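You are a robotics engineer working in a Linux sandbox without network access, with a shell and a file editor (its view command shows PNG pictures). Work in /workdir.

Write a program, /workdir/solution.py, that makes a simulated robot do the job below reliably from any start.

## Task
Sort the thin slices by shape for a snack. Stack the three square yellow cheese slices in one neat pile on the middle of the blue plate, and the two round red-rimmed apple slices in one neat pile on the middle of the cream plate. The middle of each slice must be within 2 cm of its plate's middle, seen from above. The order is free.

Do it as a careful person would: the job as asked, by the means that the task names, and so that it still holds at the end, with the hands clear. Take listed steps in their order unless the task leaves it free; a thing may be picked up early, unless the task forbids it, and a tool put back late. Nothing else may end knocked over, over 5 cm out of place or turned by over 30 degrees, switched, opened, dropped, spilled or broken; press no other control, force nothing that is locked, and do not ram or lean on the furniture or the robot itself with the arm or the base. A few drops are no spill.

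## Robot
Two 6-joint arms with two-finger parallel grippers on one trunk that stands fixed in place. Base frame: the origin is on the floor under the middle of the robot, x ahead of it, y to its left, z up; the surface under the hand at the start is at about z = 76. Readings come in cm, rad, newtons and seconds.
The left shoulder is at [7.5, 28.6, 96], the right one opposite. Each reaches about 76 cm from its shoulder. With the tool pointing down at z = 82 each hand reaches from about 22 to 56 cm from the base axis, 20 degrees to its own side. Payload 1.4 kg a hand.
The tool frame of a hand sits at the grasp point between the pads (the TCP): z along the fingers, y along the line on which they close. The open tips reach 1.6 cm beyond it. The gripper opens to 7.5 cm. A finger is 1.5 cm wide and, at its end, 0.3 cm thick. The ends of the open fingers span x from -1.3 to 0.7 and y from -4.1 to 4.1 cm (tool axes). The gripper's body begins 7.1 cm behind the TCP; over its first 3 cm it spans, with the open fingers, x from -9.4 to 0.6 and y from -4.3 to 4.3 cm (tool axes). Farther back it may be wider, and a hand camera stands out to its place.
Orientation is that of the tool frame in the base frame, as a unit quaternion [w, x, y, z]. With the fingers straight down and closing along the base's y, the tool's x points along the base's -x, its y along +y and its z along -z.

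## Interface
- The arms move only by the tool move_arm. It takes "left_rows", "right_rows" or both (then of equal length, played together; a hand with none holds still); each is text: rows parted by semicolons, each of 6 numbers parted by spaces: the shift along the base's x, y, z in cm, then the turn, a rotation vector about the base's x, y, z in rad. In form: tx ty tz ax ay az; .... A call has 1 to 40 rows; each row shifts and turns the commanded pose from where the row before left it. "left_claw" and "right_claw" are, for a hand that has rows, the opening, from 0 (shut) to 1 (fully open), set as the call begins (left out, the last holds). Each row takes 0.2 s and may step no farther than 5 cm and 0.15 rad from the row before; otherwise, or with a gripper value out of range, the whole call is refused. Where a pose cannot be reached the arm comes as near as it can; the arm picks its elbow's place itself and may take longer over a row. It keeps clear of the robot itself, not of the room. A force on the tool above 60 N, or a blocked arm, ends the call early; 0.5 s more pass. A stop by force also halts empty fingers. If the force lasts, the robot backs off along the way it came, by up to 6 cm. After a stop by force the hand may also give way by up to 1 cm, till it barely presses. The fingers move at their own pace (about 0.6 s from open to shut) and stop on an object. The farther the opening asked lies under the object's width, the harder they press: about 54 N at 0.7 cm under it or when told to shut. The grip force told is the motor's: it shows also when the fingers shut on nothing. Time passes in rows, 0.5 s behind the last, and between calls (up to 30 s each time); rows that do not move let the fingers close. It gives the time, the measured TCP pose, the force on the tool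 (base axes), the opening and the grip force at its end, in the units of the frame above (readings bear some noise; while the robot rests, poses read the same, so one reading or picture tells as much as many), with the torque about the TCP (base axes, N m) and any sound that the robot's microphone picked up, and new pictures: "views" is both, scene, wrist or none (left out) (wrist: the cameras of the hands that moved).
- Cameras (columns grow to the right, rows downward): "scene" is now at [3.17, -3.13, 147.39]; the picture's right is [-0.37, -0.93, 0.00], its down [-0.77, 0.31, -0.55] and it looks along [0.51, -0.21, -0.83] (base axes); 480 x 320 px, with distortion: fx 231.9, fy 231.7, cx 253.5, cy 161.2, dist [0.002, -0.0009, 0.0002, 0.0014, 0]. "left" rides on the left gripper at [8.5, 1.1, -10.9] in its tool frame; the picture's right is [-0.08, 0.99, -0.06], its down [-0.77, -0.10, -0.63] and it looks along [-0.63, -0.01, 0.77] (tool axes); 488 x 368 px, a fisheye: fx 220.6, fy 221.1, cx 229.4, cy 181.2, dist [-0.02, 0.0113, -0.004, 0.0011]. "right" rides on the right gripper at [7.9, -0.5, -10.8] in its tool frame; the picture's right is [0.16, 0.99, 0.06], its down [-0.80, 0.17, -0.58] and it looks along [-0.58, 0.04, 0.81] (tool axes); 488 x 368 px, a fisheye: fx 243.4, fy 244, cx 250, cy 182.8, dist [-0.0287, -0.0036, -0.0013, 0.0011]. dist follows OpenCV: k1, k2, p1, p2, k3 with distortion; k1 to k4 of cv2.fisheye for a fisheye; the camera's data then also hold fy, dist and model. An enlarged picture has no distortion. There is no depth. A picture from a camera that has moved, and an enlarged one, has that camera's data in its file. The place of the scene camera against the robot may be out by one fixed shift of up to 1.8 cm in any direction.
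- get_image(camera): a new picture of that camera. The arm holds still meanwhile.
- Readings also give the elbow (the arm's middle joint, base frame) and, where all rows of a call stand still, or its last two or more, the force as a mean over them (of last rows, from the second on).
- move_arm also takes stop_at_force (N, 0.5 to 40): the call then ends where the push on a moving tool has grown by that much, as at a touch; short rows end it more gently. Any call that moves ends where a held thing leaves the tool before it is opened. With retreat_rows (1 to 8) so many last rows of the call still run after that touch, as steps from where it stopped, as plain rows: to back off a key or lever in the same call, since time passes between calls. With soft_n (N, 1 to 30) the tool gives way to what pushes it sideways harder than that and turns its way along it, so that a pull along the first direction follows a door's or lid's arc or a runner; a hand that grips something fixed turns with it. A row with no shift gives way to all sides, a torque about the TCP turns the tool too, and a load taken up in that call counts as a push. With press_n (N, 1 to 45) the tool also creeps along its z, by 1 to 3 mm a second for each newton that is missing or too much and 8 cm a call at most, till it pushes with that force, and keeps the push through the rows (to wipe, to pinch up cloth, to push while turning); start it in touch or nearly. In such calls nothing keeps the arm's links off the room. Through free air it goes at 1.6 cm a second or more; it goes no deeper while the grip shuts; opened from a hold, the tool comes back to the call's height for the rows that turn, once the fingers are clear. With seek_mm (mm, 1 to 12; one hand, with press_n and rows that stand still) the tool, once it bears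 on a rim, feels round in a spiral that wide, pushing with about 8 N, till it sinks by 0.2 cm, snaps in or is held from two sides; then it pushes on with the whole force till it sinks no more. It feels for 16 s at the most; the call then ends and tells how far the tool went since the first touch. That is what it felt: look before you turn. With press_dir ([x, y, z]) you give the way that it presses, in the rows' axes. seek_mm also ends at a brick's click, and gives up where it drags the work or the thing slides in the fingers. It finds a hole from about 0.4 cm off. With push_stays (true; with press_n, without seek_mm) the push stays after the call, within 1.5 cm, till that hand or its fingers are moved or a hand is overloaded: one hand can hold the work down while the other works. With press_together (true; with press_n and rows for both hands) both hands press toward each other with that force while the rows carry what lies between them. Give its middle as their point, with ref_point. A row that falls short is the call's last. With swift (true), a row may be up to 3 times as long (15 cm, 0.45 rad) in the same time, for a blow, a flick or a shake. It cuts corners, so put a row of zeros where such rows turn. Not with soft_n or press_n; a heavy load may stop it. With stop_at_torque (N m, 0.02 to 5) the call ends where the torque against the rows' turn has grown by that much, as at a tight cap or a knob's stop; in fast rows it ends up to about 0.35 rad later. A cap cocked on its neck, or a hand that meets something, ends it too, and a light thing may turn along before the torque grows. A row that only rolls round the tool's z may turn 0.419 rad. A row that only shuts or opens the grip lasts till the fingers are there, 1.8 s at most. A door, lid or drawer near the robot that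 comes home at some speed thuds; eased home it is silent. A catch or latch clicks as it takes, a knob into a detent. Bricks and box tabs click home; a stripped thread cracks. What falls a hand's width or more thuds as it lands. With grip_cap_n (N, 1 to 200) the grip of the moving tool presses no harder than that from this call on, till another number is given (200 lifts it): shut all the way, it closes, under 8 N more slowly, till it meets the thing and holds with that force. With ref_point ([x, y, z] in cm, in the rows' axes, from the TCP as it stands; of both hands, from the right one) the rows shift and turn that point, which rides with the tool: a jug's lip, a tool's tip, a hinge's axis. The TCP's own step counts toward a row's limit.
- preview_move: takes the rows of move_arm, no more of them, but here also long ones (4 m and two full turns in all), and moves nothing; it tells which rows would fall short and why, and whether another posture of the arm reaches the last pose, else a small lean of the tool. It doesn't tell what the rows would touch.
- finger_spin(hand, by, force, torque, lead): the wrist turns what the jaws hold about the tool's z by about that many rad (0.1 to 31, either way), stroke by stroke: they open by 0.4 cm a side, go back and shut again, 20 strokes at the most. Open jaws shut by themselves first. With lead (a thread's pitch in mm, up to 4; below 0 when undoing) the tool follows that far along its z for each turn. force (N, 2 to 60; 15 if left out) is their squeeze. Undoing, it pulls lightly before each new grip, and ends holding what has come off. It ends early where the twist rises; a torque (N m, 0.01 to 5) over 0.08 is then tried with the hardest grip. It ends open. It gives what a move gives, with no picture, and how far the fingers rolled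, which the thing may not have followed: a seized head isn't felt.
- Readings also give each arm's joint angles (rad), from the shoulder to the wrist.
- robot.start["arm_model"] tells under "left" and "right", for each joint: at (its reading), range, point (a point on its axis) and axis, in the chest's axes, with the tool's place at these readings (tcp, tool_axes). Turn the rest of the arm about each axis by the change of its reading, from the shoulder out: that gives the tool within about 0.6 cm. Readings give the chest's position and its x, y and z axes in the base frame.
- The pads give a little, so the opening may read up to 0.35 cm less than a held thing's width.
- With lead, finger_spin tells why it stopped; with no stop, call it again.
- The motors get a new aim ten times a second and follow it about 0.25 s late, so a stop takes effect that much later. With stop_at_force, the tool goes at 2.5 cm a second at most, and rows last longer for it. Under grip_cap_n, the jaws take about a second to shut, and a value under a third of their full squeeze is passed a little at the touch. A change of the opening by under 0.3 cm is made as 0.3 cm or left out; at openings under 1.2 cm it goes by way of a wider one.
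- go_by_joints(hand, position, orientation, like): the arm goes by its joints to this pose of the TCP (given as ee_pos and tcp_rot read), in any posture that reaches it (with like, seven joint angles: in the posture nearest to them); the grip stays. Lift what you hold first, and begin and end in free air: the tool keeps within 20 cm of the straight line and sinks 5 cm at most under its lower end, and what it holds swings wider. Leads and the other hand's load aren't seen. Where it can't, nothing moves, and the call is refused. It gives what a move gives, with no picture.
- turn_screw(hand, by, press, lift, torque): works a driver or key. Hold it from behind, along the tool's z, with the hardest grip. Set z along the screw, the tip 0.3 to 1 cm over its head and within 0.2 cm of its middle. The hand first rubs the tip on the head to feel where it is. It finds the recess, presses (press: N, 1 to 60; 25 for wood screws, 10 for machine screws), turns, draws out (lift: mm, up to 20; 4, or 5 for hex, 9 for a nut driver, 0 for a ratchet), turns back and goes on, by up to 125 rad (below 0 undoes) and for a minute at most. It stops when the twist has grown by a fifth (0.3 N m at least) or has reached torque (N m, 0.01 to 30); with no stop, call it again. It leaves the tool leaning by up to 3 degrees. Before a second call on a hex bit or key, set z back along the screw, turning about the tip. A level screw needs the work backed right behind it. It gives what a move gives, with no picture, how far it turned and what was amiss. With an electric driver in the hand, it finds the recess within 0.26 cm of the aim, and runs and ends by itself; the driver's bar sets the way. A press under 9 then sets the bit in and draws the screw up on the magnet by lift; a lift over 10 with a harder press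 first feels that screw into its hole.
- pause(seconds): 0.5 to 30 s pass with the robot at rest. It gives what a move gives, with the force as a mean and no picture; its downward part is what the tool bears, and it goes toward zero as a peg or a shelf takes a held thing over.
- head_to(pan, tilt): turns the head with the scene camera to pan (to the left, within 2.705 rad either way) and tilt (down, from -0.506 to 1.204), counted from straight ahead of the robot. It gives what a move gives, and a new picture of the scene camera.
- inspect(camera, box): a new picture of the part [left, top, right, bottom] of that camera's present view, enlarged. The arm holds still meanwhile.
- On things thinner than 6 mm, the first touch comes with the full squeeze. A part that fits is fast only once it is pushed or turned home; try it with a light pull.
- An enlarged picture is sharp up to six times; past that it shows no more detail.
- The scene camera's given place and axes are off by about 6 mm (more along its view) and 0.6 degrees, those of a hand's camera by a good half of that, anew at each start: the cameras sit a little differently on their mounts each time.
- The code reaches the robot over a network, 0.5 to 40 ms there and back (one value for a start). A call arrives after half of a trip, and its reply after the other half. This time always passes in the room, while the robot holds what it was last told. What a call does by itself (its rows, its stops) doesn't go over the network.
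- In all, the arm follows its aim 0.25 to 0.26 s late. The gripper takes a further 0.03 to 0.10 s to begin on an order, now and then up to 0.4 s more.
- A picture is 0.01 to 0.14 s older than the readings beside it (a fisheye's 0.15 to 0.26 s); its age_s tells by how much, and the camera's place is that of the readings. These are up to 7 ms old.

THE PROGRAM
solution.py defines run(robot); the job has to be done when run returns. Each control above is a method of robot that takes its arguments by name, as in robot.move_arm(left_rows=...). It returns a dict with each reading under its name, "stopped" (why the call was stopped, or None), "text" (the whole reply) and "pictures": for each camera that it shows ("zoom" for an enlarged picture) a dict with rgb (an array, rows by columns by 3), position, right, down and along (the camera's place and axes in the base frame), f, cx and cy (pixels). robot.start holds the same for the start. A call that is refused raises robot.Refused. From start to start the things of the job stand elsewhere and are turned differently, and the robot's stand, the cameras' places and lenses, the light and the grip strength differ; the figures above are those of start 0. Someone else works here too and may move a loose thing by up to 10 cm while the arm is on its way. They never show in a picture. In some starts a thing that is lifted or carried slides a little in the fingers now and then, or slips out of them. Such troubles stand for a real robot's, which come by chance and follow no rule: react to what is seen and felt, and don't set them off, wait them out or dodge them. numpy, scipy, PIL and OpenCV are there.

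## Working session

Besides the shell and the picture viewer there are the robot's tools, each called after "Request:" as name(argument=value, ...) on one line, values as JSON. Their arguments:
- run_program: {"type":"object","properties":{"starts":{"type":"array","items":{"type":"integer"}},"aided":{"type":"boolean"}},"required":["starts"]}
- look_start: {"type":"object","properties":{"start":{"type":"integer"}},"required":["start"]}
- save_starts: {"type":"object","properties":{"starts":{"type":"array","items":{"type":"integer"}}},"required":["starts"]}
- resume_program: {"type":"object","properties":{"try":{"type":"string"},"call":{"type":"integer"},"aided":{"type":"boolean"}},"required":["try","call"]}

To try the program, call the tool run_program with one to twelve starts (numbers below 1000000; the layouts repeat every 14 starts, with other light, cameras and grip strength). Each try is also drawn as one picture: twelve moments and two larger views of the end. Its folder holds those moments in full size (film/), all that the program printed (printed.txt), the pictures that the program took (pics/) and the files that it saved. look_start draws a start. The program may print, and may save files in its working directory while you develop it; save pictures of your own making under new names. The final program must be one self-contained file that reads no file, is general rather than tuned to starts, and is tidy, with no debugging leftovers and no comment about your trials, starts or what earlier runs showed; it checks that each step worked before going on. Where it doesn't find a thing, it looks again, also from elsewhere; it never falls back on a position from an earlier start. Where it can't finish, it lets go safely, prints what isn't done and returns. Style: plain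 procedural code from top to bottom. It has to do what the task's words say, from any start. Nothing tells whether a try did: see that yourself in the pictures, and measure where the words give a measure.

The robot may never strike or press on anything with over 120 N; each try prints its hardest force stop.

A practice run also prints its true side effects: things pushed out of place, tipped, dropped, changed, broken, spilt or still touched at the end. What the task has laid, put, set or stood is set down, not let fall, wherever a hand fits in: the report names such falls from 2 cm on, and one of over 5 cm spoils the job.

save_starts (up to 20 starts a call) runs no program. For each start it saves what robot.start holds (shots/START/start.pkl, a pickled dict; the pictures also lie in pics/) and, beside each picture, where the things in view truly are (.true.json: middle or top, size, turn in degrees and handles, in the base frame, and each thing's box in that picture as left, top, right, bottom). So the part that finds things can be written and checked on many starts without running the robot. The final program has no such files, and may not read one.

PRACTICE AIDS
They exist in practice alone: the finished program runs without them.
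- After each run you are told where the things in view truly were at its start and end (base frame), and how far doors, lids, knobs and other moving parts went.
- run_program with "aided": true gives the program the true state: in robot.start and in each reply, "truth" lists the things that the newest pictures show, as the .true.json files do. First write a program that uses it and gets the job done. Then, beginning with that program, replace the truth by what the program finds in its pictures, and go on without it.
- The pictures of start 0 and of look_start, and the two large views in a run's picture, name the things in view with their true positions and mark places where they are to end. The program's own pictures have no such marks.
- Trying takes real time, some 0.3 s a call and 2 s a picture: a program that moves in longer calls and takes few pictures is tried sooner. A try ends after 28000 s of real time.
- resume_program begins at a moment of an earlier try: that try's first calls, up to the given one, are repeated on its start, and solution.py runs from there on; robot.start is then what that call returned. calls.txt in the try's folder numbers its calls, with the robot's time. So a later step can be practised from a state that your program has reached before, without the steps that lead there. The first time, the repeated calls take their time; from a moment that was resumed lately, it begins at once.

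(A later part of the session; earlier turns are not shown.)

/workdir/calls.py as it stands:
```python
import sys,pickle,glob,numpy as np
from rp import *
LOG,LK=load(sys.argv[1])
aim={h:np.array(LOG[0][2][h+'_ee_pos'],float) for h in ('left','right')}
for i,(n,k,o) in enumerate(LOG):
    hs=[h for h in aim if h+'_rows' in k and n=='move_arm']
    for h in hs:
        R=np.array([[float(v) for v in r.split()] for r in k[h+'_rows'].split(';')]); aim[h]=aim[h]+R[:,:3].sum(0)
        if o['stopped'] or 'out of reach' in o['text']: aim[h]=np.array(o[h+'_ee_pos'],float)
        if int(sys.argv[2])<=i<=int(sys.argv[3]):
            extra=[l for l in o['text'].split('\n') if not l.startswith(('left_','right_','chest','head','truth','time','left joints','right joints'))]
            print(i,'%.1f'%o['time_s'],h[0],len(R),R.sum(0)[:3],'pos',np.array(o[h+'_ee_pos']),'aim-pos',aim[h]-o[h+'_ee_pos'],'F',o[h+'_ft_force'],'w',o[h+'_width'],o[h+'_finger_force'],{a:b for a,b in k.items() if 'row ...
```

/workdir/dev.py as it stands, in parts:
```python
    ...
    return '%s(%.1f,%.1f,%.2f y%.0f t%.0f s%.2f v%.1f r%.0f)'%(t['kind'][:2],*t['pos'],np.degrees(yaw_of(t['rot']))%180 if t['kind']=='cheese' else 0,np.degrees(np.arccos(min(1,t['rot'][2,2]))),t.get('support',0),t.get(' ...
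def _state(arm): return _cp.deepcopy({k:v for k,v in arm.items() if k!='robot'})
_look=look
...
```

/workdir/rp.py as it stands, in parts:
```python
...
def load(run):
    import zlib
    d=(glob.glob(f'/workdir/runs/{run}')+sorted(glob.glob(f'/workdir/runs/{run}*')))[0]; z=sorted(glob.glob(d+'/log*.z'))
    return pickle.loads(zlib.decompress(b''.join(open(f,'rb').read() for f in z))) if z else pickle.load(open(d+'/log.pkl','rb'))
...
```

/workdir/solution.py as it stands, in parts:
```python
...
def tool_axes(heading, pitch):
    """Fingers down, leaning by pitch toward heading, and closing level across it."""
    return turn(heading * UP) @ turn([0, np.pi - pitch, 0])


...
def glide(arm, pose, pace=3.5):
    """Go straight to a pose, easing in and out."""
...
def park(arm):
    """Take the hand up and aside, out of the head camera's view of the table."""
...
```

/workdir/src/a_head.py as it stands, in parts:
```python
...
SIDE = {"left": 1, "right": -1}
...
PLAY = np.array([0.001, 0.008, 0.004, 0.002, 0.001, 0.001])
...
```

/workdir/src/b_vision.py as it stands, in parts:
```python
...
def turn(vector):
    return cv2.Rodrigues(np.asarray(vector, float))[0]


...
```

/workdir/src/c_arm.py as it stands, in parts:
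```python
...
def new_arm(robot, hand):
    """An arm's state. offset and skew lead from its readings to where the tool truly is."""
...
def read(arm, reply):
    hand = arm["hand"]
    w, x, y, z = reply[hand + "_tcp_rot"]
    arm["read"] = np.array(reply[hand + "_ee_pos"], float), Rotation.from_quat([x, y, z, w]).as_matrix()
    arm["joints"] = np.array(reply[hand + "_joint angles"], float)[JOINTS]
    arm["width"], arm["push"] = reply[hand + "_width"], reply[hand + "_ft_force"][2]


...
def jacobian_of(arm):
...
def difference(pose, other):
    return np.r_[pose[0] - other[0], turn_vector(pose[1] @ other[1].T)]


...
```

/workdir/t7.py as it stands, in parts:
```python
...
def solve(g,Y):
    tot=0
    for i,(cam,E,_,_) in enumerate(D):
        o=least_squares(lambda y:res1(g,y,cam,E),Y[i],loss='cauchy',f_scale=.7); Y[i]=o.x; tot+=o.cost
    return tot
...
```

```bash
cd /workdir && du -sh runs/016_start4/*; f=runs/016_start4/printed.txt; awk '/fingers 107/,/FAIL put/' $f | cut -c1-220; echo; awk '/fingers 213/,/TIDY/' $f | cut -c1-220; grep -B6 "fingers 213" $f | cut -c1-220
```

```text
8.0K	runs/016_start4/calls.txt
2.4M	runs/016_start4/film
1.2M	runs/016_start4/film.png
29M	runs/016_start4/log0.z
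29M	runs/016_start4/log1.z
29M	runs/016_start4/log2.z
29M	runs/016_start4/log3.z
29M	runs/016_start4/log4.z
29M	runs/016_start4/log5.z
29M	runs/016_start4/log6.z
29M	runs/016_start4/log7.z
2.9M	runs/016_start4/log8.z
16M	runs/016_start4/pics
24K	runs/016_start4/printed.txt
56K	runs/016_start4/solution.py
 fingers 107 0.0 -> 6.07 5.5
 look 108 177s r tip [25.58 15.06  0.12] hd 90 pt 20 off -76.61 skew [-0.82  2.1 ] w 6.07 5.8N ('held', array([0.12, 0.  , 1.22]), array([-1.57, -1.34]))
       
FAIL carry 112
 look 116 190s r tip [33.47 -0.42  4.46] hd 61 pt 20 off -76.19 skew [-0.37  1.74] w 6.07 6.5N ('held', array([-0.23, -0.1 ,  1.74]), array([-2.26, -0.22]))
       cr(53.6,-3.3,1.83 y0 t0 s1.00 v0.5 r29) ap(52.5,-3.6,2.00 y0 t0 s1.00 v1.0 r30) ch(52.5,19.5,2.00 y176 t0 s0.90 v0.5 r41)
   settle 118 7 True [ 0.01  0.07  0.01  0.21 -0.19  0.18] [1.2, 1.9, -0.2, 1.4, -0.5, -1.6, -2.2]
 look 125 200s r tip [33.46 -0.79  1.94] hd 60 pt 20 off -76.19 skew [-0.37  1.74] w 6.07 6.0N ('held', array([-0.22, -0.06,  1.75]), array([-2.15, -0.23]))
       ap(52.2,-3.7,2.00 y0 t0 s1.00 v1.0 r29) ch(51.8,18.9,2.00 y83 t0 s0.94 v0.5 r40)
 fingers 130 1.0 -> 7.46 0.1
 look 134 212s r tip [33.27 -1.    6.23] hd 60 pt 19 off -76.25 skew [-0.37  1.97] w 7.46 0.1N 
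       ap(33.8,-0.1,0.86 y0 t0 s1.00 v1.0 r19) cr(53.3,-3.3,1.83 y0 t0 s1.00 v0.5 r30) ap(52.3,-3.6,2.00 y0 t0 s1.00 v1.0 r31) ch(52.2,19.5,2.00 y179 t0 s0.96 v0.8 r41) bl(54.0,20.8,1.83 y0 t0 s0.99 v0.6 r42)
FAIL put 134

 fingers 213 0.0 -> 5.12 6.8
 look 214 337s l tip [ 39.12 -15.75   0.35] hd -9 pt 30 off -76.27 skew [ 2.28 -1.98] w 5.12 7.0N ('held', array([0.24, 0.  , 1.38]), array([-0.31, -0.05]))
       cr(53.2,-3.3,1.83 y0 t0 s1.00 v0.6 r30) ap(55.3,-3.0,2.00 y0 t0 s0.95 v0.9 r29)
 look 219 349s l tip [52.45 19.51  4.54] hd -2 pt 28 off -75.69 skew [ 2.79 -1.39] w 5.12 6.6N ('held', array([0.24, 0.  , 1.38]), array([-2.33, -1.58]))
       cr(53.6,-3.7,1.83 y0 t0 s1.00 v0.6 r30) bl(54.6,20.2,1.80 y0 t0 s0.92 v0.8 r18)
 yaw_under -2.8 -> -1.5
   settle 221 5 True [ 0.14 -0.1   0.1   0.03 -0.43 -0.04] [2.4, 0.1, -1.0, -1.8, -2.7]
 look 226 358s l tip [54.18 20.26  2.62] hd -1 pt 29 off -75.81 skew [ 2.35 -1.15] w 5.12 7.5N ('held', array([ 1.14, -0.02,  1.01]), array([-4.43,  0.1 ]))
       cr(53.7,-4.0,1.83 y0 t0 s1.00 v0.5 r29) bl(54.5,20.0,1.85 y0 t0 s0.99 v0.9 r16)
 look 229 362s l tip [55.24 20.04  2.96] hd -1 pt 30 off -75.80 skew [ 2.73 -1.39] w 5.12 7.2N ('held', array([1.05, 0.03, 0.77]), array([-9.71, -1.18]))
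       cr(51.9,-2.3,2.43 y0 t0 s1.00 v0.5 r26) bl(54.8,19.9,1.57 y0 t0 s0.72 v0.7 r15)
 look 232 365s l tip [55.48 19.85  2.61] hd -1 pt 30 off -75.80 skew [ 2.51 -1.25] w 5.12 7.4N ('held', array([0.98, 0.02, 0.7 ]), array([-11.78,  -1.32]))
       bl(54.5,19.8,1.83 y0 t0 s0.99 v0.7 r14)
 fingers 235 1.0 -> 7.5 0.2
 look 238 374s l tip [54.67 20.12  6.29] hd -1 pt 28 off -75.79 skew [ 2.13 -1.07] w 7.50 0.0N 
       ch(55.3,20.1,2.21 y179 t0 s1.00 v1.0 r18) bl(54.6,19.8,1.79 y0 t0 s0.98 v0.8 r18) cr(51.4,-1.6,2.91 y0 t0 s0.81 v0.5 r27)
 TIDY True cheese [0.71 0.29 2.25] yaw 179
 look 200 319s l tip [ 39.28 -15.84   2.1 ] hd -9 pt 31 off -76.38 skew [ 2.03 -2.  ] w 7.50 0.1N 
       ch(39.3,-15.8,0.81 y171 t0 s0.98 v1.0 r16) cr(52.8,-3.8,1.83 y0 t0 s1.00 v0.7 r29) ap(53.9,-3.4,2.00 y0 t0 s0.89 v0.7 r29) ch(50.9,-35.0,0.80 y4 t0 s0.76 v0.6 r30)
 look 204 323s l tip [ 39.06 -15.77   1.64] hd -9 pt 29 off -76.39 skew [ 2.14 -1.74] w 7.50 0.1N 
       cr(52.6,-3.8,1.83 y0 t0 s1.00 v0.6 r29) ap(53.7,-3.5,2.00 y0 t0 s0.95 v0.6 r30) ch(50.8,-34.0,0.80 y1 t0 s0.87 v0.5 r26) ch(39.3,-15.8,0.85 y171 t0 s0.89 v1.0 r16)
 look 211 332s l tip [ 39.09 -15.72   0.3 ] hd -9 pt 30 off -76.32 skew [ 2.14 -1.77] w 7.50 0.0N 
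       cr(53.0,-3.8,1.83 y0 t0 s1.00 v0.6 r29) ap(54.5,-3.2,2.00 y0 t0 s0.94 v0.5 r29) ch(39.3,-15.9,0.77 y171 t0 s0.88 v1.0 r15)
 fingers 213 0.0 -> 5.12 6.8
```

```bash
cd /workdir && f=runs/016_start5/printed.txt; awk '/ap\(24.1,-8.5/,/FAIL approach/' $f | grep -v ^SURVEY | cut -c1-200 | tail -12; echo;  awk '/fingers 267/,/FAIL put/' $f | cut -c1-320; f=runs/016_start7/printed.txt; grep -B4 "fingers 188" $f | cut -c1-220;  awk '/fingers 188/,/TIDY/' $f | cut -c1-220
```

```text
       ap(50.7,-7.7,2.00 y0 t0 s1.00 v0.7 r18) ch(55.8,19.1,2.00 y163 t0 s1.00 v0.6 r36) cr(51.3,-7.5,1.83 y0 t0 s1.00 v0.7 r18)
   settle 493 6 True [ 0.13  0.04 -0.04  0.16 -0.59  0.07] [-0.2, 0.6, -0.8, -0.9, -1.9, -2.2]
 look 499 621s r tip [50.58 -7.84  2.93] hd 30 pt 14 off -75.93 skew [0.16 3.2 ] w 6.05 3.6N ('held', array([-0.07, -0.01,  1.28]), array([-1.17,  0.18]))
       ch(56.0,20.2,2.00 y70 t0 s1.00 v0.5 r33) cr(51.2,-7.3,1.80 y0 t0 s1.00 v0.8 r17) bl(55.9,17.8,1.83 y0 t0 s0.95 v0.5 r34)
 fingers 504 1.0 -> 7.45 0.2
 look 507 632s r tip [50.38 -7.81  6.56] hd 30 pt 13 off -75.95 skew [0.39 3.21] w 7.45 0.1N 
       ap(51.2,-7.6,2.21 y0 t0 s1.00 v1.0 r19) cr(51.3,-7.4,1.79 y0 t0 s1.00 v0.9 r20) bl(56.0,17.8,1.83 y0 t0 s0.84 v0.5 r35)
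 TIDY True apple [-0.09 -0.15  2.25] yaw 150
Done: 3 cheese slices are piled on the blue plate.
Done: 2 apple slices are piled on the cream plate.
END calls 511 time 638.7
                                                                                                                                                                                                        

 fingers 267 0.0 -> 6.05 6.2
 look 268 309s r tip [23.75 -8.22  0.07] hd 75 pt -15 off -75.58 skew [-1.51  1.82] w 6.08 5.0N ('held', array([-0.15,  0.  ,  1.  ]), array([-3.94,  0.68]))
       
 look 273 321s r tip [50.03 -7.09  4.87] hd -59 pt -16 off -75.40 skew [0.24 2.21] w 6.08 5.8N ('held', array([-0.22,  0.01,  1.07]), array([-3.02,  0.93]))
       cr(51.1,-7.7,1.83 y0 t0 s1.00 v0.8 r19)
   !! 274 move_arm None time_s: 324.4 | right hand out of reach, approached as far as the arm can: row 12 (row 12: joint 6 at its end (1 is at the shoulder); short by 0.1 cm and 0.052 rad) | right joints allow a turn about the tool's z of: [0.0, -4.189]
FAIL carry 274
 look 276 330s r tip [33.21  0.15  4.81] hd -1 pt -15 off -75.71 skew [-0.72  2.3 ] w 6.08 6.1N ('held', array([-0.19,  0.  ,  1.09]), array([-5.93,  1.62]))
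       ap(23.7,14.3,0.92 y0 t0 s1.00 v0.9 r25)
   settle 278 5 True [-0.01  0.04  0.04  0.02 -0.17 -0.22] [1.5, 1.5, 0.4, -2.2, -1.2]
 look 283 339s r tip [33.02 -0.05  1.49] hd 0 pt -15 off -75.71 skew [-0.72  2.3 ] w 6.08 5.9N ('held', array([-0.24,  0.  ,  1.09]), array([-6.71,  2.2 ]))
       ap(23.7,14.3,0.90 y0 t0 s1.00 v0.5 r23)
 fingers 288 1.0 -> 7.49 0.1
 look 291 350s r tip [32.88 -0.18  6.77] hd -0 pt -16 off -75.66 skew [-1.15  2.4 ] w 7.49 0.1N 
       ap(23.8,14.1,0.97 y0 t0 s1.00 v1.0 r27) ap(34.0,-0.0,0.82 y0 t0 s1.00 v1.0 r22)
FAIL put 291
   settle 174 5 True [ 0.04 -0.06  0.1  -0.18 -0.06  0.12] [3.4, 0.6, 0.0, -0.8, -2.1]
   settle 179 7 True [-0.08  0.1  -0.05 -0.03  0.14  0.25] [3.3, 1.7, 1.8, 0.5, 0.1, 2.3, -0.7]
 look 186 278s l tip [27.24  4.79  0.23] hd -87 pt 25 off -76.41 skew [ 1.59 -2.36] w 7.50 0.0N 
       ch(27.1,4.5,0.80 y3 t0 s1.00 v1.0 r15) ap(50.6,-4.4,2.00 y0 t0 s0.78 v1.0 r34)
 fingers 188 0.0 -> 5.76 3.6
 fingers 188 0.0 -> 5.76 3.6
 look 189 282s l tip [27.15  4.84  0.17] hd -88 pt 25 off -76.43 skew [ 1.71 -2.24] w 5.76 3.7N ('held', array([0.2 , 0.  , 1.26]), array([ 0.17, -0.16]))
       cr(52.6,-6.5,1.83 y0 t0 s1.00 v0.6 r35)
 look 195 294s l tip [58.51 17.03  4.76] hd -18 pt 22 off -76.44 skew [3.21 0.43] w 5.76 3.8N ('held', array([ 0.17, -0.02,  1.18]), array([ 0.79, -0.7 ]))
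       bl(59.0,17.5,1.81 y0 t0 s1.00 v0.7 r17) cr(52.6,-5.7,1.83 y0 t0 s1.00 v0.5 r29) ch(58.0,17.7,2.00 y75 t0 s0.89 v0.5 r16)
 yaw_under 73.0 -> 73.0
   settle 197 7 True [-0.35  0.01  0.09 -0.04  0.15  0.05] [-0.3, -0.4, -1.5, -1.0, -1.1, -0.7, -1.4]
 look 204 304s l tip [59.08 17.54  3.34] hd -17 pt 25 off -76.48 skew [3.2  0.57] w 5.76 2.9N ('held', array([ 0.02, -0.03,  1.03]), array([-7.73, -0.38]))
       bl(59.0,17.4,1.84 y0 t0 s1.00 v0.8 r15) ch(58.3,17.8,2.00 y166 t0 s0.79 v0.5 r14)
   settle 205 7 True [-0.56  0.2  -0.8   0.18  0.82  0.22] [-0.7, -0.5, 0.2, 0.4, -0.2, 0.0, 0.4]
 fingers 213 1.0 -> 7.46 0.2
 look 217 318s l tip [59.37 17.22  5.68] hd -17 pt 25 off -76.53 skew [3.03 0.31] w 7.46 0.0N 
       bl(59.0,17.2,1.84 y0 t0 s1.00 v0.8 r17) ch(59.7,17.1,2.85 y73 t0 s0.97 v1.0 r17)
 TIDY True cheese [ 0.7  -0.03  2.84] yaw 73
```

```bash
cd /workdir && sed -i "s/if k!='robot'}/if k not in('robot','camera')}/" dev.py && python3 - <<'E'
from rp import *
import zlib,os
for d in sorted(glob.glob('runs/016_*')):
    LOG,LK=load(d[5:])
    for L in LK: L['before'].pop('camera',0); L['after'].pop('camera',0)
    for f in glob.glob(d+'/log*.z'): os.remove(f)
    b=zlib.compress(pickle.dumps((LOG,LK)),1); n=30000000
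    for i in range(0,len(b),n): open(d+'/log%d.z'%(i//n),'wb').write(b[i:i+n])
    del LOG,LK,b
E
du -sh runs/016*; python3 calls.py 016_start7 195 213 | cut -c1-190; python3 rp.py 016_start4 214 219 226 232
```

```text
41M	runs/016_start3
42M	runs/016_start4
332M	runs/016_start5
216M	runs/016_start7
195 294.4 l 1 [0. 0. 0.] pos [58.5 17.  83. ] aim-pos [-0.32  0.54 -0.35] F [-3.0, -0.5, 0.1] w 5.76 3.8 {'views': 'wrist'} 
196 296.4 l 2 [0.46 0.02 0.35] pos [58.66 17.29 82.03] aim-pos [-0.02  0.27  0.97] F [12.7, -3.2, -1.9] w 5.76 3.0  
197 297.6 l 3 [ 0.32  0.17 -0.4 ] pos [58.98 17.31 81.72] aim-pos [-0.02  0.42  0.88] F [7.2, -1.9, -0.3] w 5.76 2.7  
198 298.5 l 2 [-0.03  0.17 -0.08] pos [58.99 17.54 81.64] aim-pos [-0.06  0.36  0.89] F [7.8, -1.8, -0.4] w 5.76 2.5  
199 299.4 l 2 [ 0.09 -0.02  0.01] pos [58.99 17.55 81.62] aim-pos [0.03 0.33 0.92] F [5.4, -0.6, -1.5] w 5.76 3.1  
200 300.3 l 2 [ 0.01 -0.   -0.  ] pos [58.99 17.55 81.62] aim-pos [0.04 0.33 0.92] F [4.8, -1.1, -1.0] w 5.76 3.3  
201 301.2 l 2 [0. 0. 0.] pos [58.99 17.55 81.62] aim-pos [0.04 0.33 0.92] F [3.9, -1.3, -1.1] w 5.76 3.7  
202 302.1 l 2 [0. 0. 0.] pos [58.99 17.55 81.62] aim-pos [0.04 0.33 0.92] F [4.3, -1.4, -0.7] w 5.76 2.9  
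203 303.1 l 2 [0. 0. 0.] pos [58.99 17.55 81.62] aim-pos [0.04 0.33 0.92] F [4.7, -2.3, -1.4] w 5.76 2.9  
204 303.8 l 1 [0. 0. 0.] pos [58.99 17.55 81.62] aim-pos [0.04 0.33 0.92] F [4.0, -2.1, -1.5] w 5.76 2.9 {'views': 'wrist'} 
205 305.7 l 4 [-0.13 -0.47 -1.02] pos [59.19 17.37 81.19] aim-pos [-0.29  0.04  0.33] F [-1.4, 1.0, -0.7] w 5.76 3.4  
206 306.6 l 2 [ 0.05 -0.01 -0.08] pos [59.18 17.28 81.23] aim-pos [-0.24  0.12  0.21] F [3.7, -0.3, -0.5] w 5.76 3.3  
207 307.6 l 2 [0.02 0.09 0.01] pos [59.18 17.28 81.22] aim-pos [-0.21  0.21  0.23] F [1.7, -0.5, 0.2] w 5.76 3.0  
208 308.5 l 2 [ 0.02  0.09 -0.  ] pos [59.17 17.33 81.24] aim-pos [-0.18  0.26  0.21] F [1.6, -0.6, 0.4] w 5.76 3.8  
209 309.4 l 2 [-0.  0.  0.] pos [59.17 17.33 81.24] aim-pos [-0.18  0.26  0.21] F [2.3, -0.2, -0.2] w 5.76 3.7  
210 310.3 l 2 [-0.  0.  0.] pos [59.17 17.33 81.24] aim-pos [-0.18  0.26  0.21] F [2.4, -1.1, 0.0] w 5.76 3.9  
211 311.2 l 2 [-0.  0.  0.] pos [59.17 17.33 81.24] aim-pos [-0.18  0.26  0.21] F [2.1, -0.8, 0.4] w 5.76 3.5  
212 312.2 l 1 [0. 0. 0.] pos [59.17 17.32 80.9 ] aim-pos [-0.18  0.27  0.55] F [5.7, -1.1, 0.4] w 7.46 0.1 {'left_claw': 1.0} 
213 312.9 l 1 [0. 0. 0.] pos [59.17 17.32 80.9 ] aim-pos [-0.18  0.27  0.55] F [5.7, -0.7, -1.0] w 7.46 0.2  Traceback (most recent call last):
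  File "<stdin>", line 4, in <module>
  File "/workdir/rp.py", line 6, in load
    return pickle.loads(zlib.decompress(b''.join(open(f,'rb').read() for f in z))) if z else pickle.load(open(d+'/log.pkl','rb'))
                        ~~~~~~~~~~~~~~~^^^^^^^^^^^^^^^^^^^^^^^^^^^^^^^^^^^^^^^^^^
zlib.error: Error -3 while decompressing data: invalid stored block lengths
```

View /workdir/o.png

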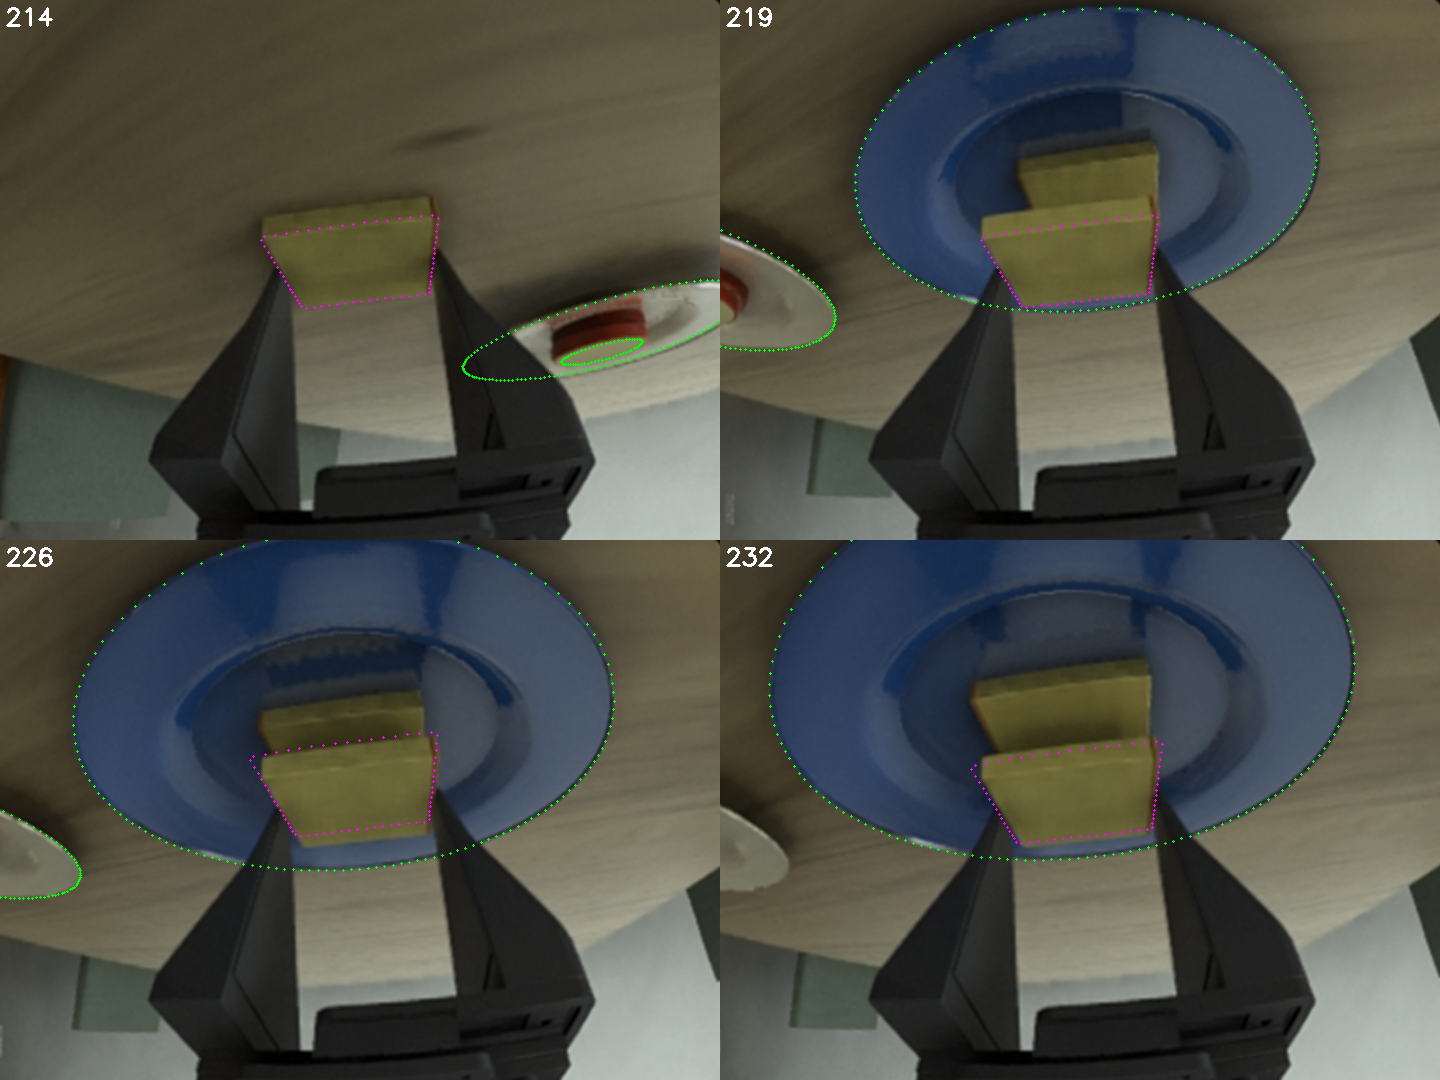

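```bash
cd /workdir && sed -i "s#z=sorted(glob.glob(d+'/log\*.z'))#z=sorted(glob.glob(d+'/log*.z'),key=lambda f:(len(f),f))#" rp.py && python3 - <<'E'
from rp import *
import zlib,os
for d in sorted(glob.glob('runs/016_*[57]')):
    LOG,LK=load(d[5:])
    for L in LK: L['before'].pop('camera',0); L['after'].pop('camera',0)
    for f in glob.glob(d+'/log*.z'): os.remove(f)
    b=zlib.compress(pickle.dumps((LOG,LK)),1); n=30000000
    for i in range(0,len(b),n): open(d+'/log%d.z'%(i//n),'wb').write(b[i:i+n])
    del LOG,LK,b
E
cat > leads.py <<'E'
from rp import *
np.set_printoptions(precision=3)
LOG,LK=load(sys.argv[1])
class R: start=LOG[0][2]
arms={h:new_arm(R,h) for h in SIDE}
for i,(n,k,o) in enumerate(LOG):
    for h,arm in arms.items():
        if n=='move_arm' and h+'_rows' in k:
            for r in k[h+'_rows'].split(';'):
                r=np.array(r.split(),float); arm['aim']=arm['aim'][0]+r[:3],turn(r[3:])@arm['aim'][1]
            read(arm,o)
            if o['stopped'] or 'out of reach' in o['text']: arm['aim']=arm['read']
            if int(sys.argv[2])<=i<=int(sys.argv[3]): print(i,h[0],'q',arm['joints'],'lead',np.linalg.solve(jacobian_of(arm),difference(arm['aim'],arm['read'])),arm['read'][0])
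E
python3 leads.py 016_start7 194 214; python3 leads.py 016_start5 272 274;python3 - <<'E'
import sys; sys.path.insert(0,'/workdir')
from rp import *
LOG,LK=load('016_start7'); print(LOG[LK[3]['n']][2]['truth'][:2]); print(LOG[4][2].keys()); print(LOG[4][2].get('truth'))
E
```

```text
194 l q [ 0.227  0.967  1.012  0.756  1.504 -0.059] lead [-0.007 -0.016  0.042 -0.023  0.004  0.003] [58.5  17.   83.01]
195 l q [ 0.227  0.967  1.012  0.756  1.504 -0.061] lead [-0.007 -0.016  0.042 -0.023  0.004  0.003] [58.5 17.  83. ]
196 l q [ 0.218  0.96   1.07   0.688  1.494 -0.058] lead [-0.005 -0.048  0.059 -0.04  -0.001  0.002] [58.66 17.29 82.03]
197 l q [ 0.216  0.944  1.119  0.621  1.494 -0.058] lead [-0.008 -0.038  0.042 -0.025 -0.002  0.001] [58.98 17.31 81.72]
198 l q [ 0.213  0.944  1.124  0.618  1.494 -0.058] lead [-0.007 -0.041  0.047 -0.029 -0.001  0.002] [58.99 17.54 81.64]
199 l q [ 0.211  0.944  1.124  0.618  1.494 -0.058] lead [-0.006 -0.042  0.048 -0.034 -0.001  0.002] [58.99 17.55 81.62]
200 l q [ 0.211  0.944  1.124  0.618  1.494 -0.058] lead [-0.006 -0.042  0.048 -0.034 -0.001  0.002] [58.99 17.55 81.62]
201 l q [ 0.211  0.944  1.124  0.618  1.494 -0.058] lead [-0.007 -0.042  0.048 -0.034 -0.001  0.002] [58.99 17.55 81.62]
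202 l q [ 0.211  0.944  1.124  0.618  1.494 -0.058] lead [-0.007 -0.042  0.048 -0.034 -0.001  0.002] [58.99 17.55 81.62]
203 l q [ 0.211  0.944  1.124  0.618  1.494 -0.058] lead [-0.007 -0.042  0.048 -0.034 -0.001  0.002] [58.99 17.55 81.62]
204 l q [ 0.211  0.944  1.124  0.618  1.494 -0.058] lead [-0.007 -0.042  0.048 -0.034 -0.001  0.002] [58.99 17.55 81.62]
205 l q [ 0.215  0.944  1.143  0.581  1.492 -0.056] lead [ 0.    -0.035  0.058 -0.04  -0.     0.001] [59.19 17.37 81.19]
206 l q [ 0.216  0.944  1.143  0.581  1.492 -0.056] lead [-0.002 -0.032  0.056 -0.042 -0.001 -0.   ] [59.18 17.28 81.23]
207 l q [ 0.216  0.944  1.143  0.581  1.492 -0.056] lead [-0.003 -0.033  0.057 -0.042 -0.001 -0.   ] [59.18 17.28 81.22]
208 l q [ 0.215  0.944  1.143  0.581  1.492 -0.056] lead [-0.004 -0.031  0.056 -0.042 -0.001  0.001] [59.17 17.33 81.24]
209 l q [ 0.215  0.944  1.143  0.581  1.492 -0.056] lead [-0.004 -0.032  0.056 -0.042 -0.001  0.001] [59.17 17.33 81.24]
210 l q [ 0.215  0.944  1.143  0.581  1.492 -0.056] lead [-0.004 -0.032  0.056 -0.042 -0.001  0.001] [59.17 17.33 81.24]
211 l q [ 0.215  0.944  1.143  0.581  1.492 -0.056] lead [-0.004 -0.032  0.056 -0.042 -0.001  0.001] [59.17 17.33 81.24]
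212 l q [ 0.215  0.944  1.159  0.562  1.494 -0.056] lead [-0.005 -0.032  0.042 -0.024 -0.001  0.002] [59.17 17.32 80.9 ]
213 l q [ 0.215  0.944  1.159  0.562  1.494 -0.056] lead [-0.005 -0.032  0.042 -0.024 -0.001  0.002] [59.17 17.32 80.9 ]
214 l q [ 0.213  0.941  1.087  0.628  1.494 -0.058] lead [-0.002 -0.038  0.043 -0.028 -0.001  0.002] [59.79 17.31 82.84]
272 r q [0.286 1.119 0.819 1.234 1.306 1.312] lead [-0.002  0.012 -0.009 -0.005 -0.005  0.007] [50.58 -8.07 82.03]
273 r q [0.286 1.119 0.82  1.234 1.306 1.312] lead [-0.002  0.012 -0.008 -0.004 -0.004  0.01 ] [50.6  -8.06 82.05]
274 r q [0.293 0.808 1.457 0.728 1.319 2.049] lead [ 0. -0. -0.  0. -0. -0.] [50.69 -8.23 81.13]
[{'name': 'raclette cheese slice', 'centre': [36.1, 32.5, 76.7], 'size': [5.8, 5.2, 0.8], 'yaw': -20.0, 'tilt': 0, 'foot_top_z': [76.3, 77.1]}, {'name': 'side plate', 'centre': [58.9, 17.2, 77.4], 'size': [19.0, 19.0, 2.2], 'yaw': -167.0, 'tilt': 0, 'foot_top_z': [76.3, 78.4]}]
dict_keys(['stopped', 'text', '2.16 times; it has an f, cx and cy of its own', 'truth', 'pictures'])
[{'name': 'raclette cheese slice', 'centre': [36.1, 32.5, 76.7], 'size': [5.8, 5.2, 0.8], 'yaw': -20.0, 'tilt': 0, 'foot_top_z': [76.3, 77.1]}, {'name': 'side plate', 'centre': [58.9, 17.2, 77.4], 'size': [19.0, 19.0, 2.2], 'yaw': -167.0, 'tilt': 0, 'foot_top_z': [76.3, 78.4]}, {'name': 'raclette cheese slice', 'centre': [27.6, 4.9, 76.7], 'size': [5.8, 5.2, 0.8], 'yaw': -178.0, 'tilt': 0, 'foot_top_z': [76.3, 77.1]}, {'name': 'raclette cheese slice', 'centre': [35.8, -12.1, 76.7], 'size': [5.8, 5.2, 0.8], 'yaw': 174.0, 'tilt': 0, 'foot_top_z': [76.3, 77.1]}, {'name': 'apple slice', 'centre': [26.4, 23.2, 76.7], 'size': [6.4, 6.4, 0.9], 'yaw': 21.0, 'tilt': 0, 'foot_top_z': [76.3, 77.2]}, {'name': 'side plate', 'centre':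 [52.3, -6.0, 77.4], 'size': [19.0, 19.0, 2.2], 'yaw': 164.0, 'tilt': 0, 'foot_top_z': [76.3, 78.4]}, {'name': 'apple slice', 'centre': [28.4, -3.7, 76.7], 'size': [6.4, 6.4, 0.9], 'yaw': -38.0, 'tilt': 0, 'foot_top_z': [76.3, 77.2]}]
```

```bash
cd /workdir && cat > leads2.py <<'E'
from rp import *
np.set_printoptions(precision=3)
for run in sys.argv[1:]:
  LOG,LK=load(run)
  class R: start=LOG[0][2]
  arms={h:new_arm(R,h) for h in SIDE}; data={h:[] for h in SIDE}
  for i,(n,k,o) in enumerate(LOG):
    for h,arm in arms.items():
        if n=='move_arm' and h+'_rows' in k:
            for r in k[h+'_rows'].split(';'):
                r=np.array(r.split(),float); arm['aim']=arm['aim'][0]+r[:3],turn(r[3:])@arm['aim'][1]
            q=arm['joints']; read(arm,o)
            if o['stopped'] or 'out of reach' in o['text']: arm['aim']=arm['read']; print('reset',h,i); arm['reset']=1
            if not arm.get('reset'): data[h].append((jacobian_of(arm),difference(arm['aim'],arm['read']),arm['joints']-q,arm['read'][0]))
  for h,D in data.items():
    A=[];b=[]
    for J,d,dq,p in D:
        Ji=np.linalg.inv(J)
        for j in range(6):
            if 0.004<abs(dq[j])<0.15: A.append(np.r_[Ji[j],np.eye(6)[j]*np.sign(dq[j])]); b.append(Ji[j]@d)
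    A=np.array(A);b=np.array(b); x=np.linalg.lstsq(A,b,rcond=None)[0]; x0=np.linalg.lstsq(A[:,6:],b,rcond=None)[0]
    print(run,h,len(b),'c',x[:6],'play',x[6:],'rms %.4f'%np.std(A@x-b),'without c %.4f'%np.std(A[:,6:]@x0-b))
E
python3 leads2.py 016_start{3,4,5,7}; grep -c settle runs/016*/printed.txt; grep settle runs/016_start5/printed.txt | tail -22 | cut -c1-130
```

```text
016_start3 left 296 c [ 0.102 -0.019  0.012 -0.001 -0.005 -0.001] play [0.002 0.014 0.003 0.004 0.006 0.002] rms 0.0054 without c 0.0061
016_start3 right 183 c [ 0.226  0.005  0.058  0.    -0.004  0.001] play [0.005 0.013 0.005 0.003 0.003 0.002] rms 0.0073 without c 0.0085
016_start4 left 254 c [ 0.085 -0.127 -0.026 -0.001 -0.002  0.004] play [0.002 0.011 0.003 0.003 0.002 0.004] rms 0.0067 without c 0.0085
016_start4 right 244 c [ 0.383  0.02   0.128  0.002 -0.005 -0.005] play [0.001 0.012 0.005 0.003 0.004 0.006] rms 0.0067 without c 0.0126
reset right 274
016_start5 left 317 c [ 0.189 -0.122  0.188 -0.    -0.002  0.001] play [0.003 0.012 0.006 0.004 0.002 0.003] rms 0.0078 without c 0.0143
016_start5 right 72 c [ 0.072  0.133  0.09   0.002 -0.003 -0.   ] play [ 0.001  0.011  0.005  0.005  0.003 -0.002] rms 0.0036 without c 0.0043
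016_start7 left 264 c [-0.218 -0.081  0.1   -0.002 -0.005 -0.003] play [0.003 0.014 0.003 0.003 0.004 0.004] rms 0.0092 without c 0.0191
016_start7 right 210 c [ 0.102  0.114  0.075 -0.    -0.003  0.001] play [0.002 0.013 0.001 0.002 0.003 0.002] rms 0.0066 without c 0.0094
runs/016_start3/printed.txt:2
runs/016_start4/printed.txt:6
runs/016_start5/printed.txt:18
runs/016_start7/printed.txt:17
   settle 66 5 True [-0.13  0.1  -0.09  0.3  -0.13 -0.01] [-0.1, 0.8, -0.7, -2.2, -0.2]
   settle 183 7 True [ 0.02  0.11 -0.21  0.34  0.2   0.11] [1.6, 0.9, 1.4, -1.9, -3.3, 0.1, -0.9]
   settle 202 5 True [-0.17  0.    0.11  0.2   0.57 -0.15] [1.5, -0.2, -1.0, -1.6, -0.7]
   settle 278 5 True [-0.01  0.04  0.04  0.02 -0.17 -0.22] [1.5, 1.5, 0.4, -2.2, -1.2]
   settle 300 6 True [ 0.12  0.13 -0.11  0.19 -0.2   0.07] [2.4, 0.9, -1.9, -2.1, -1.6, -1.4]
   settle 311 7 True [ 0.12  0.23  0.07  0.48 -0.08 -0.27] [2.1, 1.8, 1.3, 1.2, -2.3, -0.1, -1.1]
   settle 332 7 True [ 0.22  0.03  0.26 -0.32 -0.58 -0.4 ] [-0.3, 1.0, 0.4, -1.1, -1.2, -1.1, -0.2]
   settle 345 5 True [ 0.17 -0.02  0.06 -0.21 -0.44  0.12] [1.4, 0.5, -1.8, -1.5, -2.2]
   settle 397 6 True [-0.1   0.15  0.1   0.37  0.3   0.06] [1.7, 1.3, -2.1, -1.5, -1.2, -2.7]
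   settle 419 7 True [ 0.26  0.27  0.03  0.74 -0.47 -0.03] [2.4, 1.5, 2.0, -1.3, -0.2, -2.2, -1.5]
   settle 427 7 True [-0.3  -0.2  -0.29  0.04  0.4  -0.28] [0.0, 1.0, 1.9, 2.1, 1.8, 1.6, -0.2]
   settle 441 7 True [-0.34 -0.26 -0.52 -0.49 -0.02 -0.36] [1.5, 2.1, 0.2, -1.7, -0.8, 0.7, -0.2]
   settle 449 7 True [ 0.3   0.33 -0.01  0.86 -0.62 -0.1 ] [-2.2, -1.5, -1.0, -0.8, -1.1, -0.7, -0.5]
   settle 456 7 True [-0.32 -0.23 -0.45 -0.18  0.23  0.08] [1.4, 1.1, -0.8, -1.6, 0.9, 0.0, -1.1]
   settle 464 7 True [-0.37 -0.09 -0.26  0.03  0.07  0.49] [-2.6, -1.0, -0.1, 1.6, 0.6, 0.1, 1.8]
   settle 471 7 True [-0.31  0.   -0.28  0.2   0.05  0.24] [0.5, 1.2, 1.7, 2.0, -0.7, 0.9, -0.9]
   settle 479 5 True [ 0.15  0.1  -0.08  0.32 -0.45  0.08] [-0.6, -1.0, 0.9, 1.7, 1.9]
   settle 493 6 True [ 0.13  0.04 -0.04  0.16 -0.59  0.07] [-0.2, 0.6, -0.8, -0.9, -1.9, -2.2]
```

```bash
cd /workdir && cat src/*.py > solution.py && cat >> solution.py <<'E'

def run(robot):
    np.set_printoptions(precision=3,suppress=True,linewidth=200)
    rng=np.random.default_rng(0)
    for h in SIDE:
        arm=new_arm(robot,h); s=SIDE[h]
        print(h,'start',arm['read'][0],'model tcp',np.array(arm['model']['tcp'])+arm['chest'])
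        for sync in (0,1):
            park(arm)
            if sync:
                x,y,z,w=Rotation.from_matrix(arm['aim'][1]).as_quat()
                o=robot.go_by_joints(hand=h,position=arm['aim'][0].tolist(),orientation=[w,x,y,z],like=np.insert(arm['joints'],2,0).tolist())
                print(o['text'][:300]); read(arm,o)
            A=[];b=[]
            for i in range(24):
                q=arm['joints']; glide(arm,(np.array([45,12*s,16])+rng.uniform(-2,2,3),tool_axes(-.3*s,.3)@turn(rng.uniform(-.05,.05,3))),.7)
                Ji=np.linalg.inv(jacobian_of(arm)); d=difference(arm['aim'],arm['read']); dq=arm['joints']-q
                for j in range(6):
                    if 0.004<abs(dq[j])<0.25: A.append(np.r_[Ji[j],np.eye(6)[j]*np.sign(dq[j])]); b.append(Ji[j]@d)
            A=np.array(A);b=np.array(b); x=np.linalg.lstsq(A,b,rcond=None)[0]
            print(h,sync,len(b),'c',x[:6],'play',x[6:],'rms %.4f'%np.std(A@x-b))
        park(arm)
E
```

```text
(no output)
```

Request:
run_program(starts=[4,7], aided=true)

```text
start 4: the program ran to its end; ended at 335 s after 112 calls; force stops 0; side effects: none; picture: runs/017_start4/film.png
truly, at the start (base frame, cm): raclette cheese slice middle [29.9, 30.4, 76.4], turned 14.0 degrees; side plate middle [54.4, 19.8, 77.1], turned 76.0 degrees; raclette cheese slice middle [29.3, 5.0, 76.4], turned 136.0 degrees; raclette cheese slice middle [39.2, -16.2, 76.4], turned -12.0 degrees; apple slice middle [25.5, 14.7, 76.5], turned 58.0 degrees; side plate middle [53.1, -4.7, 77.1], turned -163.0 degrees; apple slice middle [33.4, -5.8, 76.5], turned -85.0 degrees
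truly, at the end (base frame, cm): raclette cheese slice middle [29.9, 30.4, 76.4], turned 14.0 degrees; side plate middle [54.4, 19.8, 77.1], turned 76.0 degrees; raclette cheese slice middle [29.3, 5.0, 76.4], turned 136.0 degrees; raclette cheese slice middle [39.2, -16.2, 76.4], turned -12.0 degrees; apple slice middle [25.5, 14.7, 76.5], turned 58.0 degrees; side plate middle [53.1, -4.7, 77.1], turned -163.0 degrees; apple slice middle [33.4, -5.8, 76.5], turned -85.0 degrees
left start [35.08 27.13 96.43] model tcp [35.08 27.11 96.43]
left 0 122 c [ 0.041 -0.047  0.092 -0.    -0.005 -0.002] play [0.004 0.012 0.01  0.008 0.006 0.007] rms 0.0043
time_s: 88.5
left_ee_pos: [25.04, 44.83, 97.97]
left_tcp_rot: [0.002, -0.15, 0.989, -0.002]
left_ft_force: [0.0, -1.2, 0.3]
left_moment: [-0.01, -0.04, 0.02]
left_width: 7.5
left_finger_force: 0.0
left_joint angles: [-0.611, 0.038, 0.0, 1.787, 1.314, 1.564, -0.309]
left_elbow: [8.49, 31.7, 122.4]
ri
left 1 127 c [ 0.056  0.036  0.146 -0.003 -0.002 -0.   ] play [0.005 0.012 0.008 0.005 0.006 0.006] rms 0.0037
right start [32.55 -7.33 93.87] model tcp [32.54 -7.34 93.86]
right 0 131 c [ 0.168 -0.034  0.097  0.    -0.005 -0.002] play [0.004 0.011 0.009 0.006 0.006 0.006] rms 0.0041
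time_s: 257.8
left_ee_pos: [25.02, 44.81, 97.87]
left_tcp_rot: [0.002, -0.15, 0.989, -0.002]
left_ft_force: [-2.6, -2.3, -2.2]
left_moment: [-0.01, -0.05, 0.05]
left_width: 7.5
left_finger_force: 0.1
left_joint angles: [-0.609, 0.037, 0.0, 1.792, 1.311, 1.566, -0.309]
left_elbow: [8.41, 31.72, 122.3
right 1 123 c [-0.017 -0.044  0.053 -0.005 -0.004 -0.   ] play [0.004 0.012 0.007 0.005 0.006 0.006] rms 0.0036

start 7: the program ran to its end; ended at 332 s after 112 calls; force stops 0; side effects: none; picture: runs/017_start7/film.png
truly, at the start (base frame, cm): raclette cheese slice middle [36.1, 32.5, 76.7], turned -20.0 degrees; side plate middle [58.9, 17.2, 77.4], turned -167.0 degrees; raclette cheese slice middle [27.6, 4.9, 76.7], turned -178.0 degrees; raclette cheese slice middle [35.8, -12.1, 76.7], turned 174.0 degrees; apple slice middle [26.4, 23.2, 76.7], turned 21.0 degrees; side plate middle [52.3, -6.0, 77.4], turned 164.0 degrees; apple slice middle [28.4, -3.7, 76.7], turned -38.0 degrees
truly, at the end (base frame, cm): raclette cheese slice middle [36.1, 32.5, 76.7], turned -20.0 degrees; side plate middle [58.9, 17.2, 77.4], turned -167.0 degrees; raclette cheese slice middle [27.6, 4.9, 76.7], turned -178.0 degrees; raclette cheese slice middle [35.8, -12.1, 76.7], turned 174.0 degrees; apple slice middle [26.4, 23.2, 76.7], turned 21.0 degrees; side plate middle [52.3, -6.0, 77.4], turned 164.0 degrees; apple slice middle [28.4, -3.7, 76.7], turned -38.0 degrees
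left start [32.98 21.73 94.08] model tcp [32.98 21.74 94.09]
left 0 127 c [ 0.077 -0.088  0.092 -0.    -0.006 -0.003] play [0.002 0.012 0.009 0.006 0.004 0.005] rms 0.0041
time_s: 88.2
left_ee_pos: [24.9, 44.93, 97.94]
left_tcp_rot: [-0.001, -0.151, 0.988, -0.002]
left_ft_force: [-3.2, -1.7, -1.4]
left_moment: [0.03, -0.07, 0.02]
left_width: 7.5
left_finger_force: 0.1
left_joint angles: [-0.614, 0.042, 0.0, 1.785, 1.316, 1.567, -0.311]
left_elbow: [8.49, 31.79, 122.4]
left 1 128 c [ 0.084  0.045  0.183 -0.004 -0.003 -0.001] play [0.003 0.013 0.008 0.004 0.005 0.006] rms 0.0037
right start [31.67 -9.58 94.08] model tcp [31.67 -9.6  94.09]
right 0 129 c [ 0.216 -0.038  0.129  0.    -0.005 -0.001] play [0.004 0.012 0.006 0.004 0.006 0.006] rms 0.0036
time_s: 255.5
left_ee_pos: [24.95, 44.75, 97.91]
left_tcp_rot: [0.003, -0.148, 0.989, 0.001]
left_ft_force: [-1.6, -2.4, -1.5]
left_moment: [-0.01, -0.03, 0.02]
left_width: 7.5
left_finger_force: 0.1
left_joint angles: [-0.606, 0.031, 0.0, 1.798, 1.309, 1.571, -0.309]
left_elbow: [8.31, 31.59, 122.4
right 1 123 c [-0.016 -0.016  0.088 -0.004 -0.004 -0.001] play [0.004 0.011 0.006 0.005 0.006 0.005] rms 0.0033
```

```bash
cd /workdir && cat > leads3.py <<'E'
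from rp import *
import os
np.set_printoptions(precision=4)
if not os.path.exists('leads.pkl'):
 S=[]
 for run in sys.argv[1:]:
  LOG,LK=load(run)
  class R: start=LOG[0][2]
  arms={h:new_arm(R,h) for h in SIDE}; data={h:[] for h in SIDE}
  for i,(n,k,o) in enumerate(LOG):
    for h,arm in arms.items():
        if n=='move_arm' and h+'_rows' in k:
            rows=[np.array(r.split(),float) for r in k[h+'_rows'].split(';')]
            for r in rows: arm['aim']=arm['aim'][0]+r[:3],turn(r[3:])@arm['aim'][1]
            q=arm['joints']; read(arm,o)
            if o['stopped'] or 'out of reach' in o['text']: arm['aim']=arm['read']
            data[h].append((jacobian_of(arm),difference(arm['aim'],arm['read']),arm['joints']-q,len(rows)>1 and np.allclose(rows[0],rows[len(rows)//2],atol=1e-4)))
  S+=list(data.values())
 pickle.dump(S,open('leads.pkl','wb'))
S=pickle.load(open('leads.pkl','rb'))
for g in (0,.1,.2,.3,.5):
  for band in (None,.02):
   for pl in (0,1):
    E=[[] for j in range(6)]; M=[[] for j in range(6)]
    for D in S:
        c=np.zeros(6)
        for J,d,dq,st in D:
            lead=np.linalg.solve(J,d-c); mv=np.abs(dq)>.003; r=lead-PLAY*np.sign(dq)
            if st:
                for j in np.where(mv)[0]: E[j].append(r[j]); M[j].append(lead[j]*np.sign(dq[j]))
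            c=c+g*J@np.where(mv,r if pl else lead,0 if band is None else lead-np.clip(lead,-band,band))
    print(g,band,pl,np.array([np.sqrt(np.mean(np.square(e))) for e in E]),np.array([np.median(m) for m in M]))
E
python3 leads3.py 016_start{3,4,5,7}
```

```text
0 None 0 [0.0051 0.0096 0.0193 0.0182 0.0115 0.0074] [0.0023 0.0134 0.0076 0.0049 0.0045 0.0027]
0 None 1 [0.0051 0.0096 0.0193 0.0182 0.0115 0.0074] [0.0023 0.0134 0.0076 0.0049 0.0045 0.0027]
0 0.02 0 [0.0051 0.0096 0.0193 0.0182 0.0115 0.0074] [0.0023 0.0134 0.0076 0.0049 0.0045 0.0027]
0 0.02 1 [0.0051 0.0096 0.0193 0.0182 0.0115 0.0074] [0.0023 0.0134 0.0076 0.0049 0.0045 0.0027]
0.1 None 0 [0.0031 0.0082 0.0083 0.0077 0.0057 0.0046] [0.0024 0.0123 0.0036 0.0033 0.0043 0.0024]
0.1 None 1 [0.0032 0.0076 0.0084 0.0077 0.0059 0.0047] [0.0026 0.0126 0.0035 0.0029 0.0043 0.0024]
0.1 0.02 0 [0.0031 0.0081 0.0082 0.0076 0.0058 0.0046] [0.0024 0.0121 0.0036 0.0032 0.0043 0.0024]
0.1 0.02 1 [0.0032 0.0075 0.0083 0.0077 0.0059 0.0047] [0.0026 0.0126 0.0035 0.0029 0.0043 0.0024]
0.2 None 0 [0.003  0.0089 0.0077 0.007  0.005  0.0043] [0.0024 0.0113 0.0031 0.0022 0.0037 0.0023]
0.2 None 1 [0.0029 0.0075 0.0077 0.007  0.005  0.0043] [0.0024 0.012  0.0031 0.0025 0.004  0.0022]
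0.2 0.02 0 [0.003  0.0087 0.0076 0.007  0.0051 0.0043] [0.0024 0.0113 0.0032 0.0022 0.0037 0.0023]
0.2 0.02 1 [0.0029 0.0074 0.0076 0.007  0.005  0.0044] [0.0024 0.0121 0.0031 0.0025 0.004  0.0022]
0.3 None 0 [0.003  0.0096 0.0076 0.0069 0.0048 0.0043] [0.0022 0.0096 0.0031 0.0017 0.0034 0.0021]
0.3 None 1 [0.0029 0.0075 0.0074 0.0068 0.0047 0.0043] [0.0022 0.0118 0.0027 0.0018 0.0036 0.0021]
0.3 0.02 0 [0.003  0.0093 0.0076 0.0069 0.0048 0.0043] [0.0022 0.0098 0.0031 0.0017 0.0036 0.0021]
0.3 0.02 1 [0.0029 0.0074 0.0074 0.0068 0.0047 0.0043] [0.0022 0.0118 0.0027 0.0018 0.0034 0.0021]
0.5 None 0 [0.003  0.0108 0.0079 0.007  0.0047 0.0045] [0.0016 0.0075 0.0027 0.001  0.0028 0.0014]
0.5 None 1 [0.0028 0.0076 0.0075 0.0068 0.0045 0.0043] [0.0019 0.0111 0.0025 0.0013 0.0027 0.0015]
0.5 0.02 0 [0.003  0.0103 0.0079 0.007  0.0047 0.0045] [0.0016 0.0075 0.0027 0.001  0.0029 0.0014]
0.5 0.02 1 [0.0028 0.0074 0.0075 0.0068 0.0045 0.0043] [0.0019 0.0111 0.0025 0.0013 0.0027 0.0015]
```

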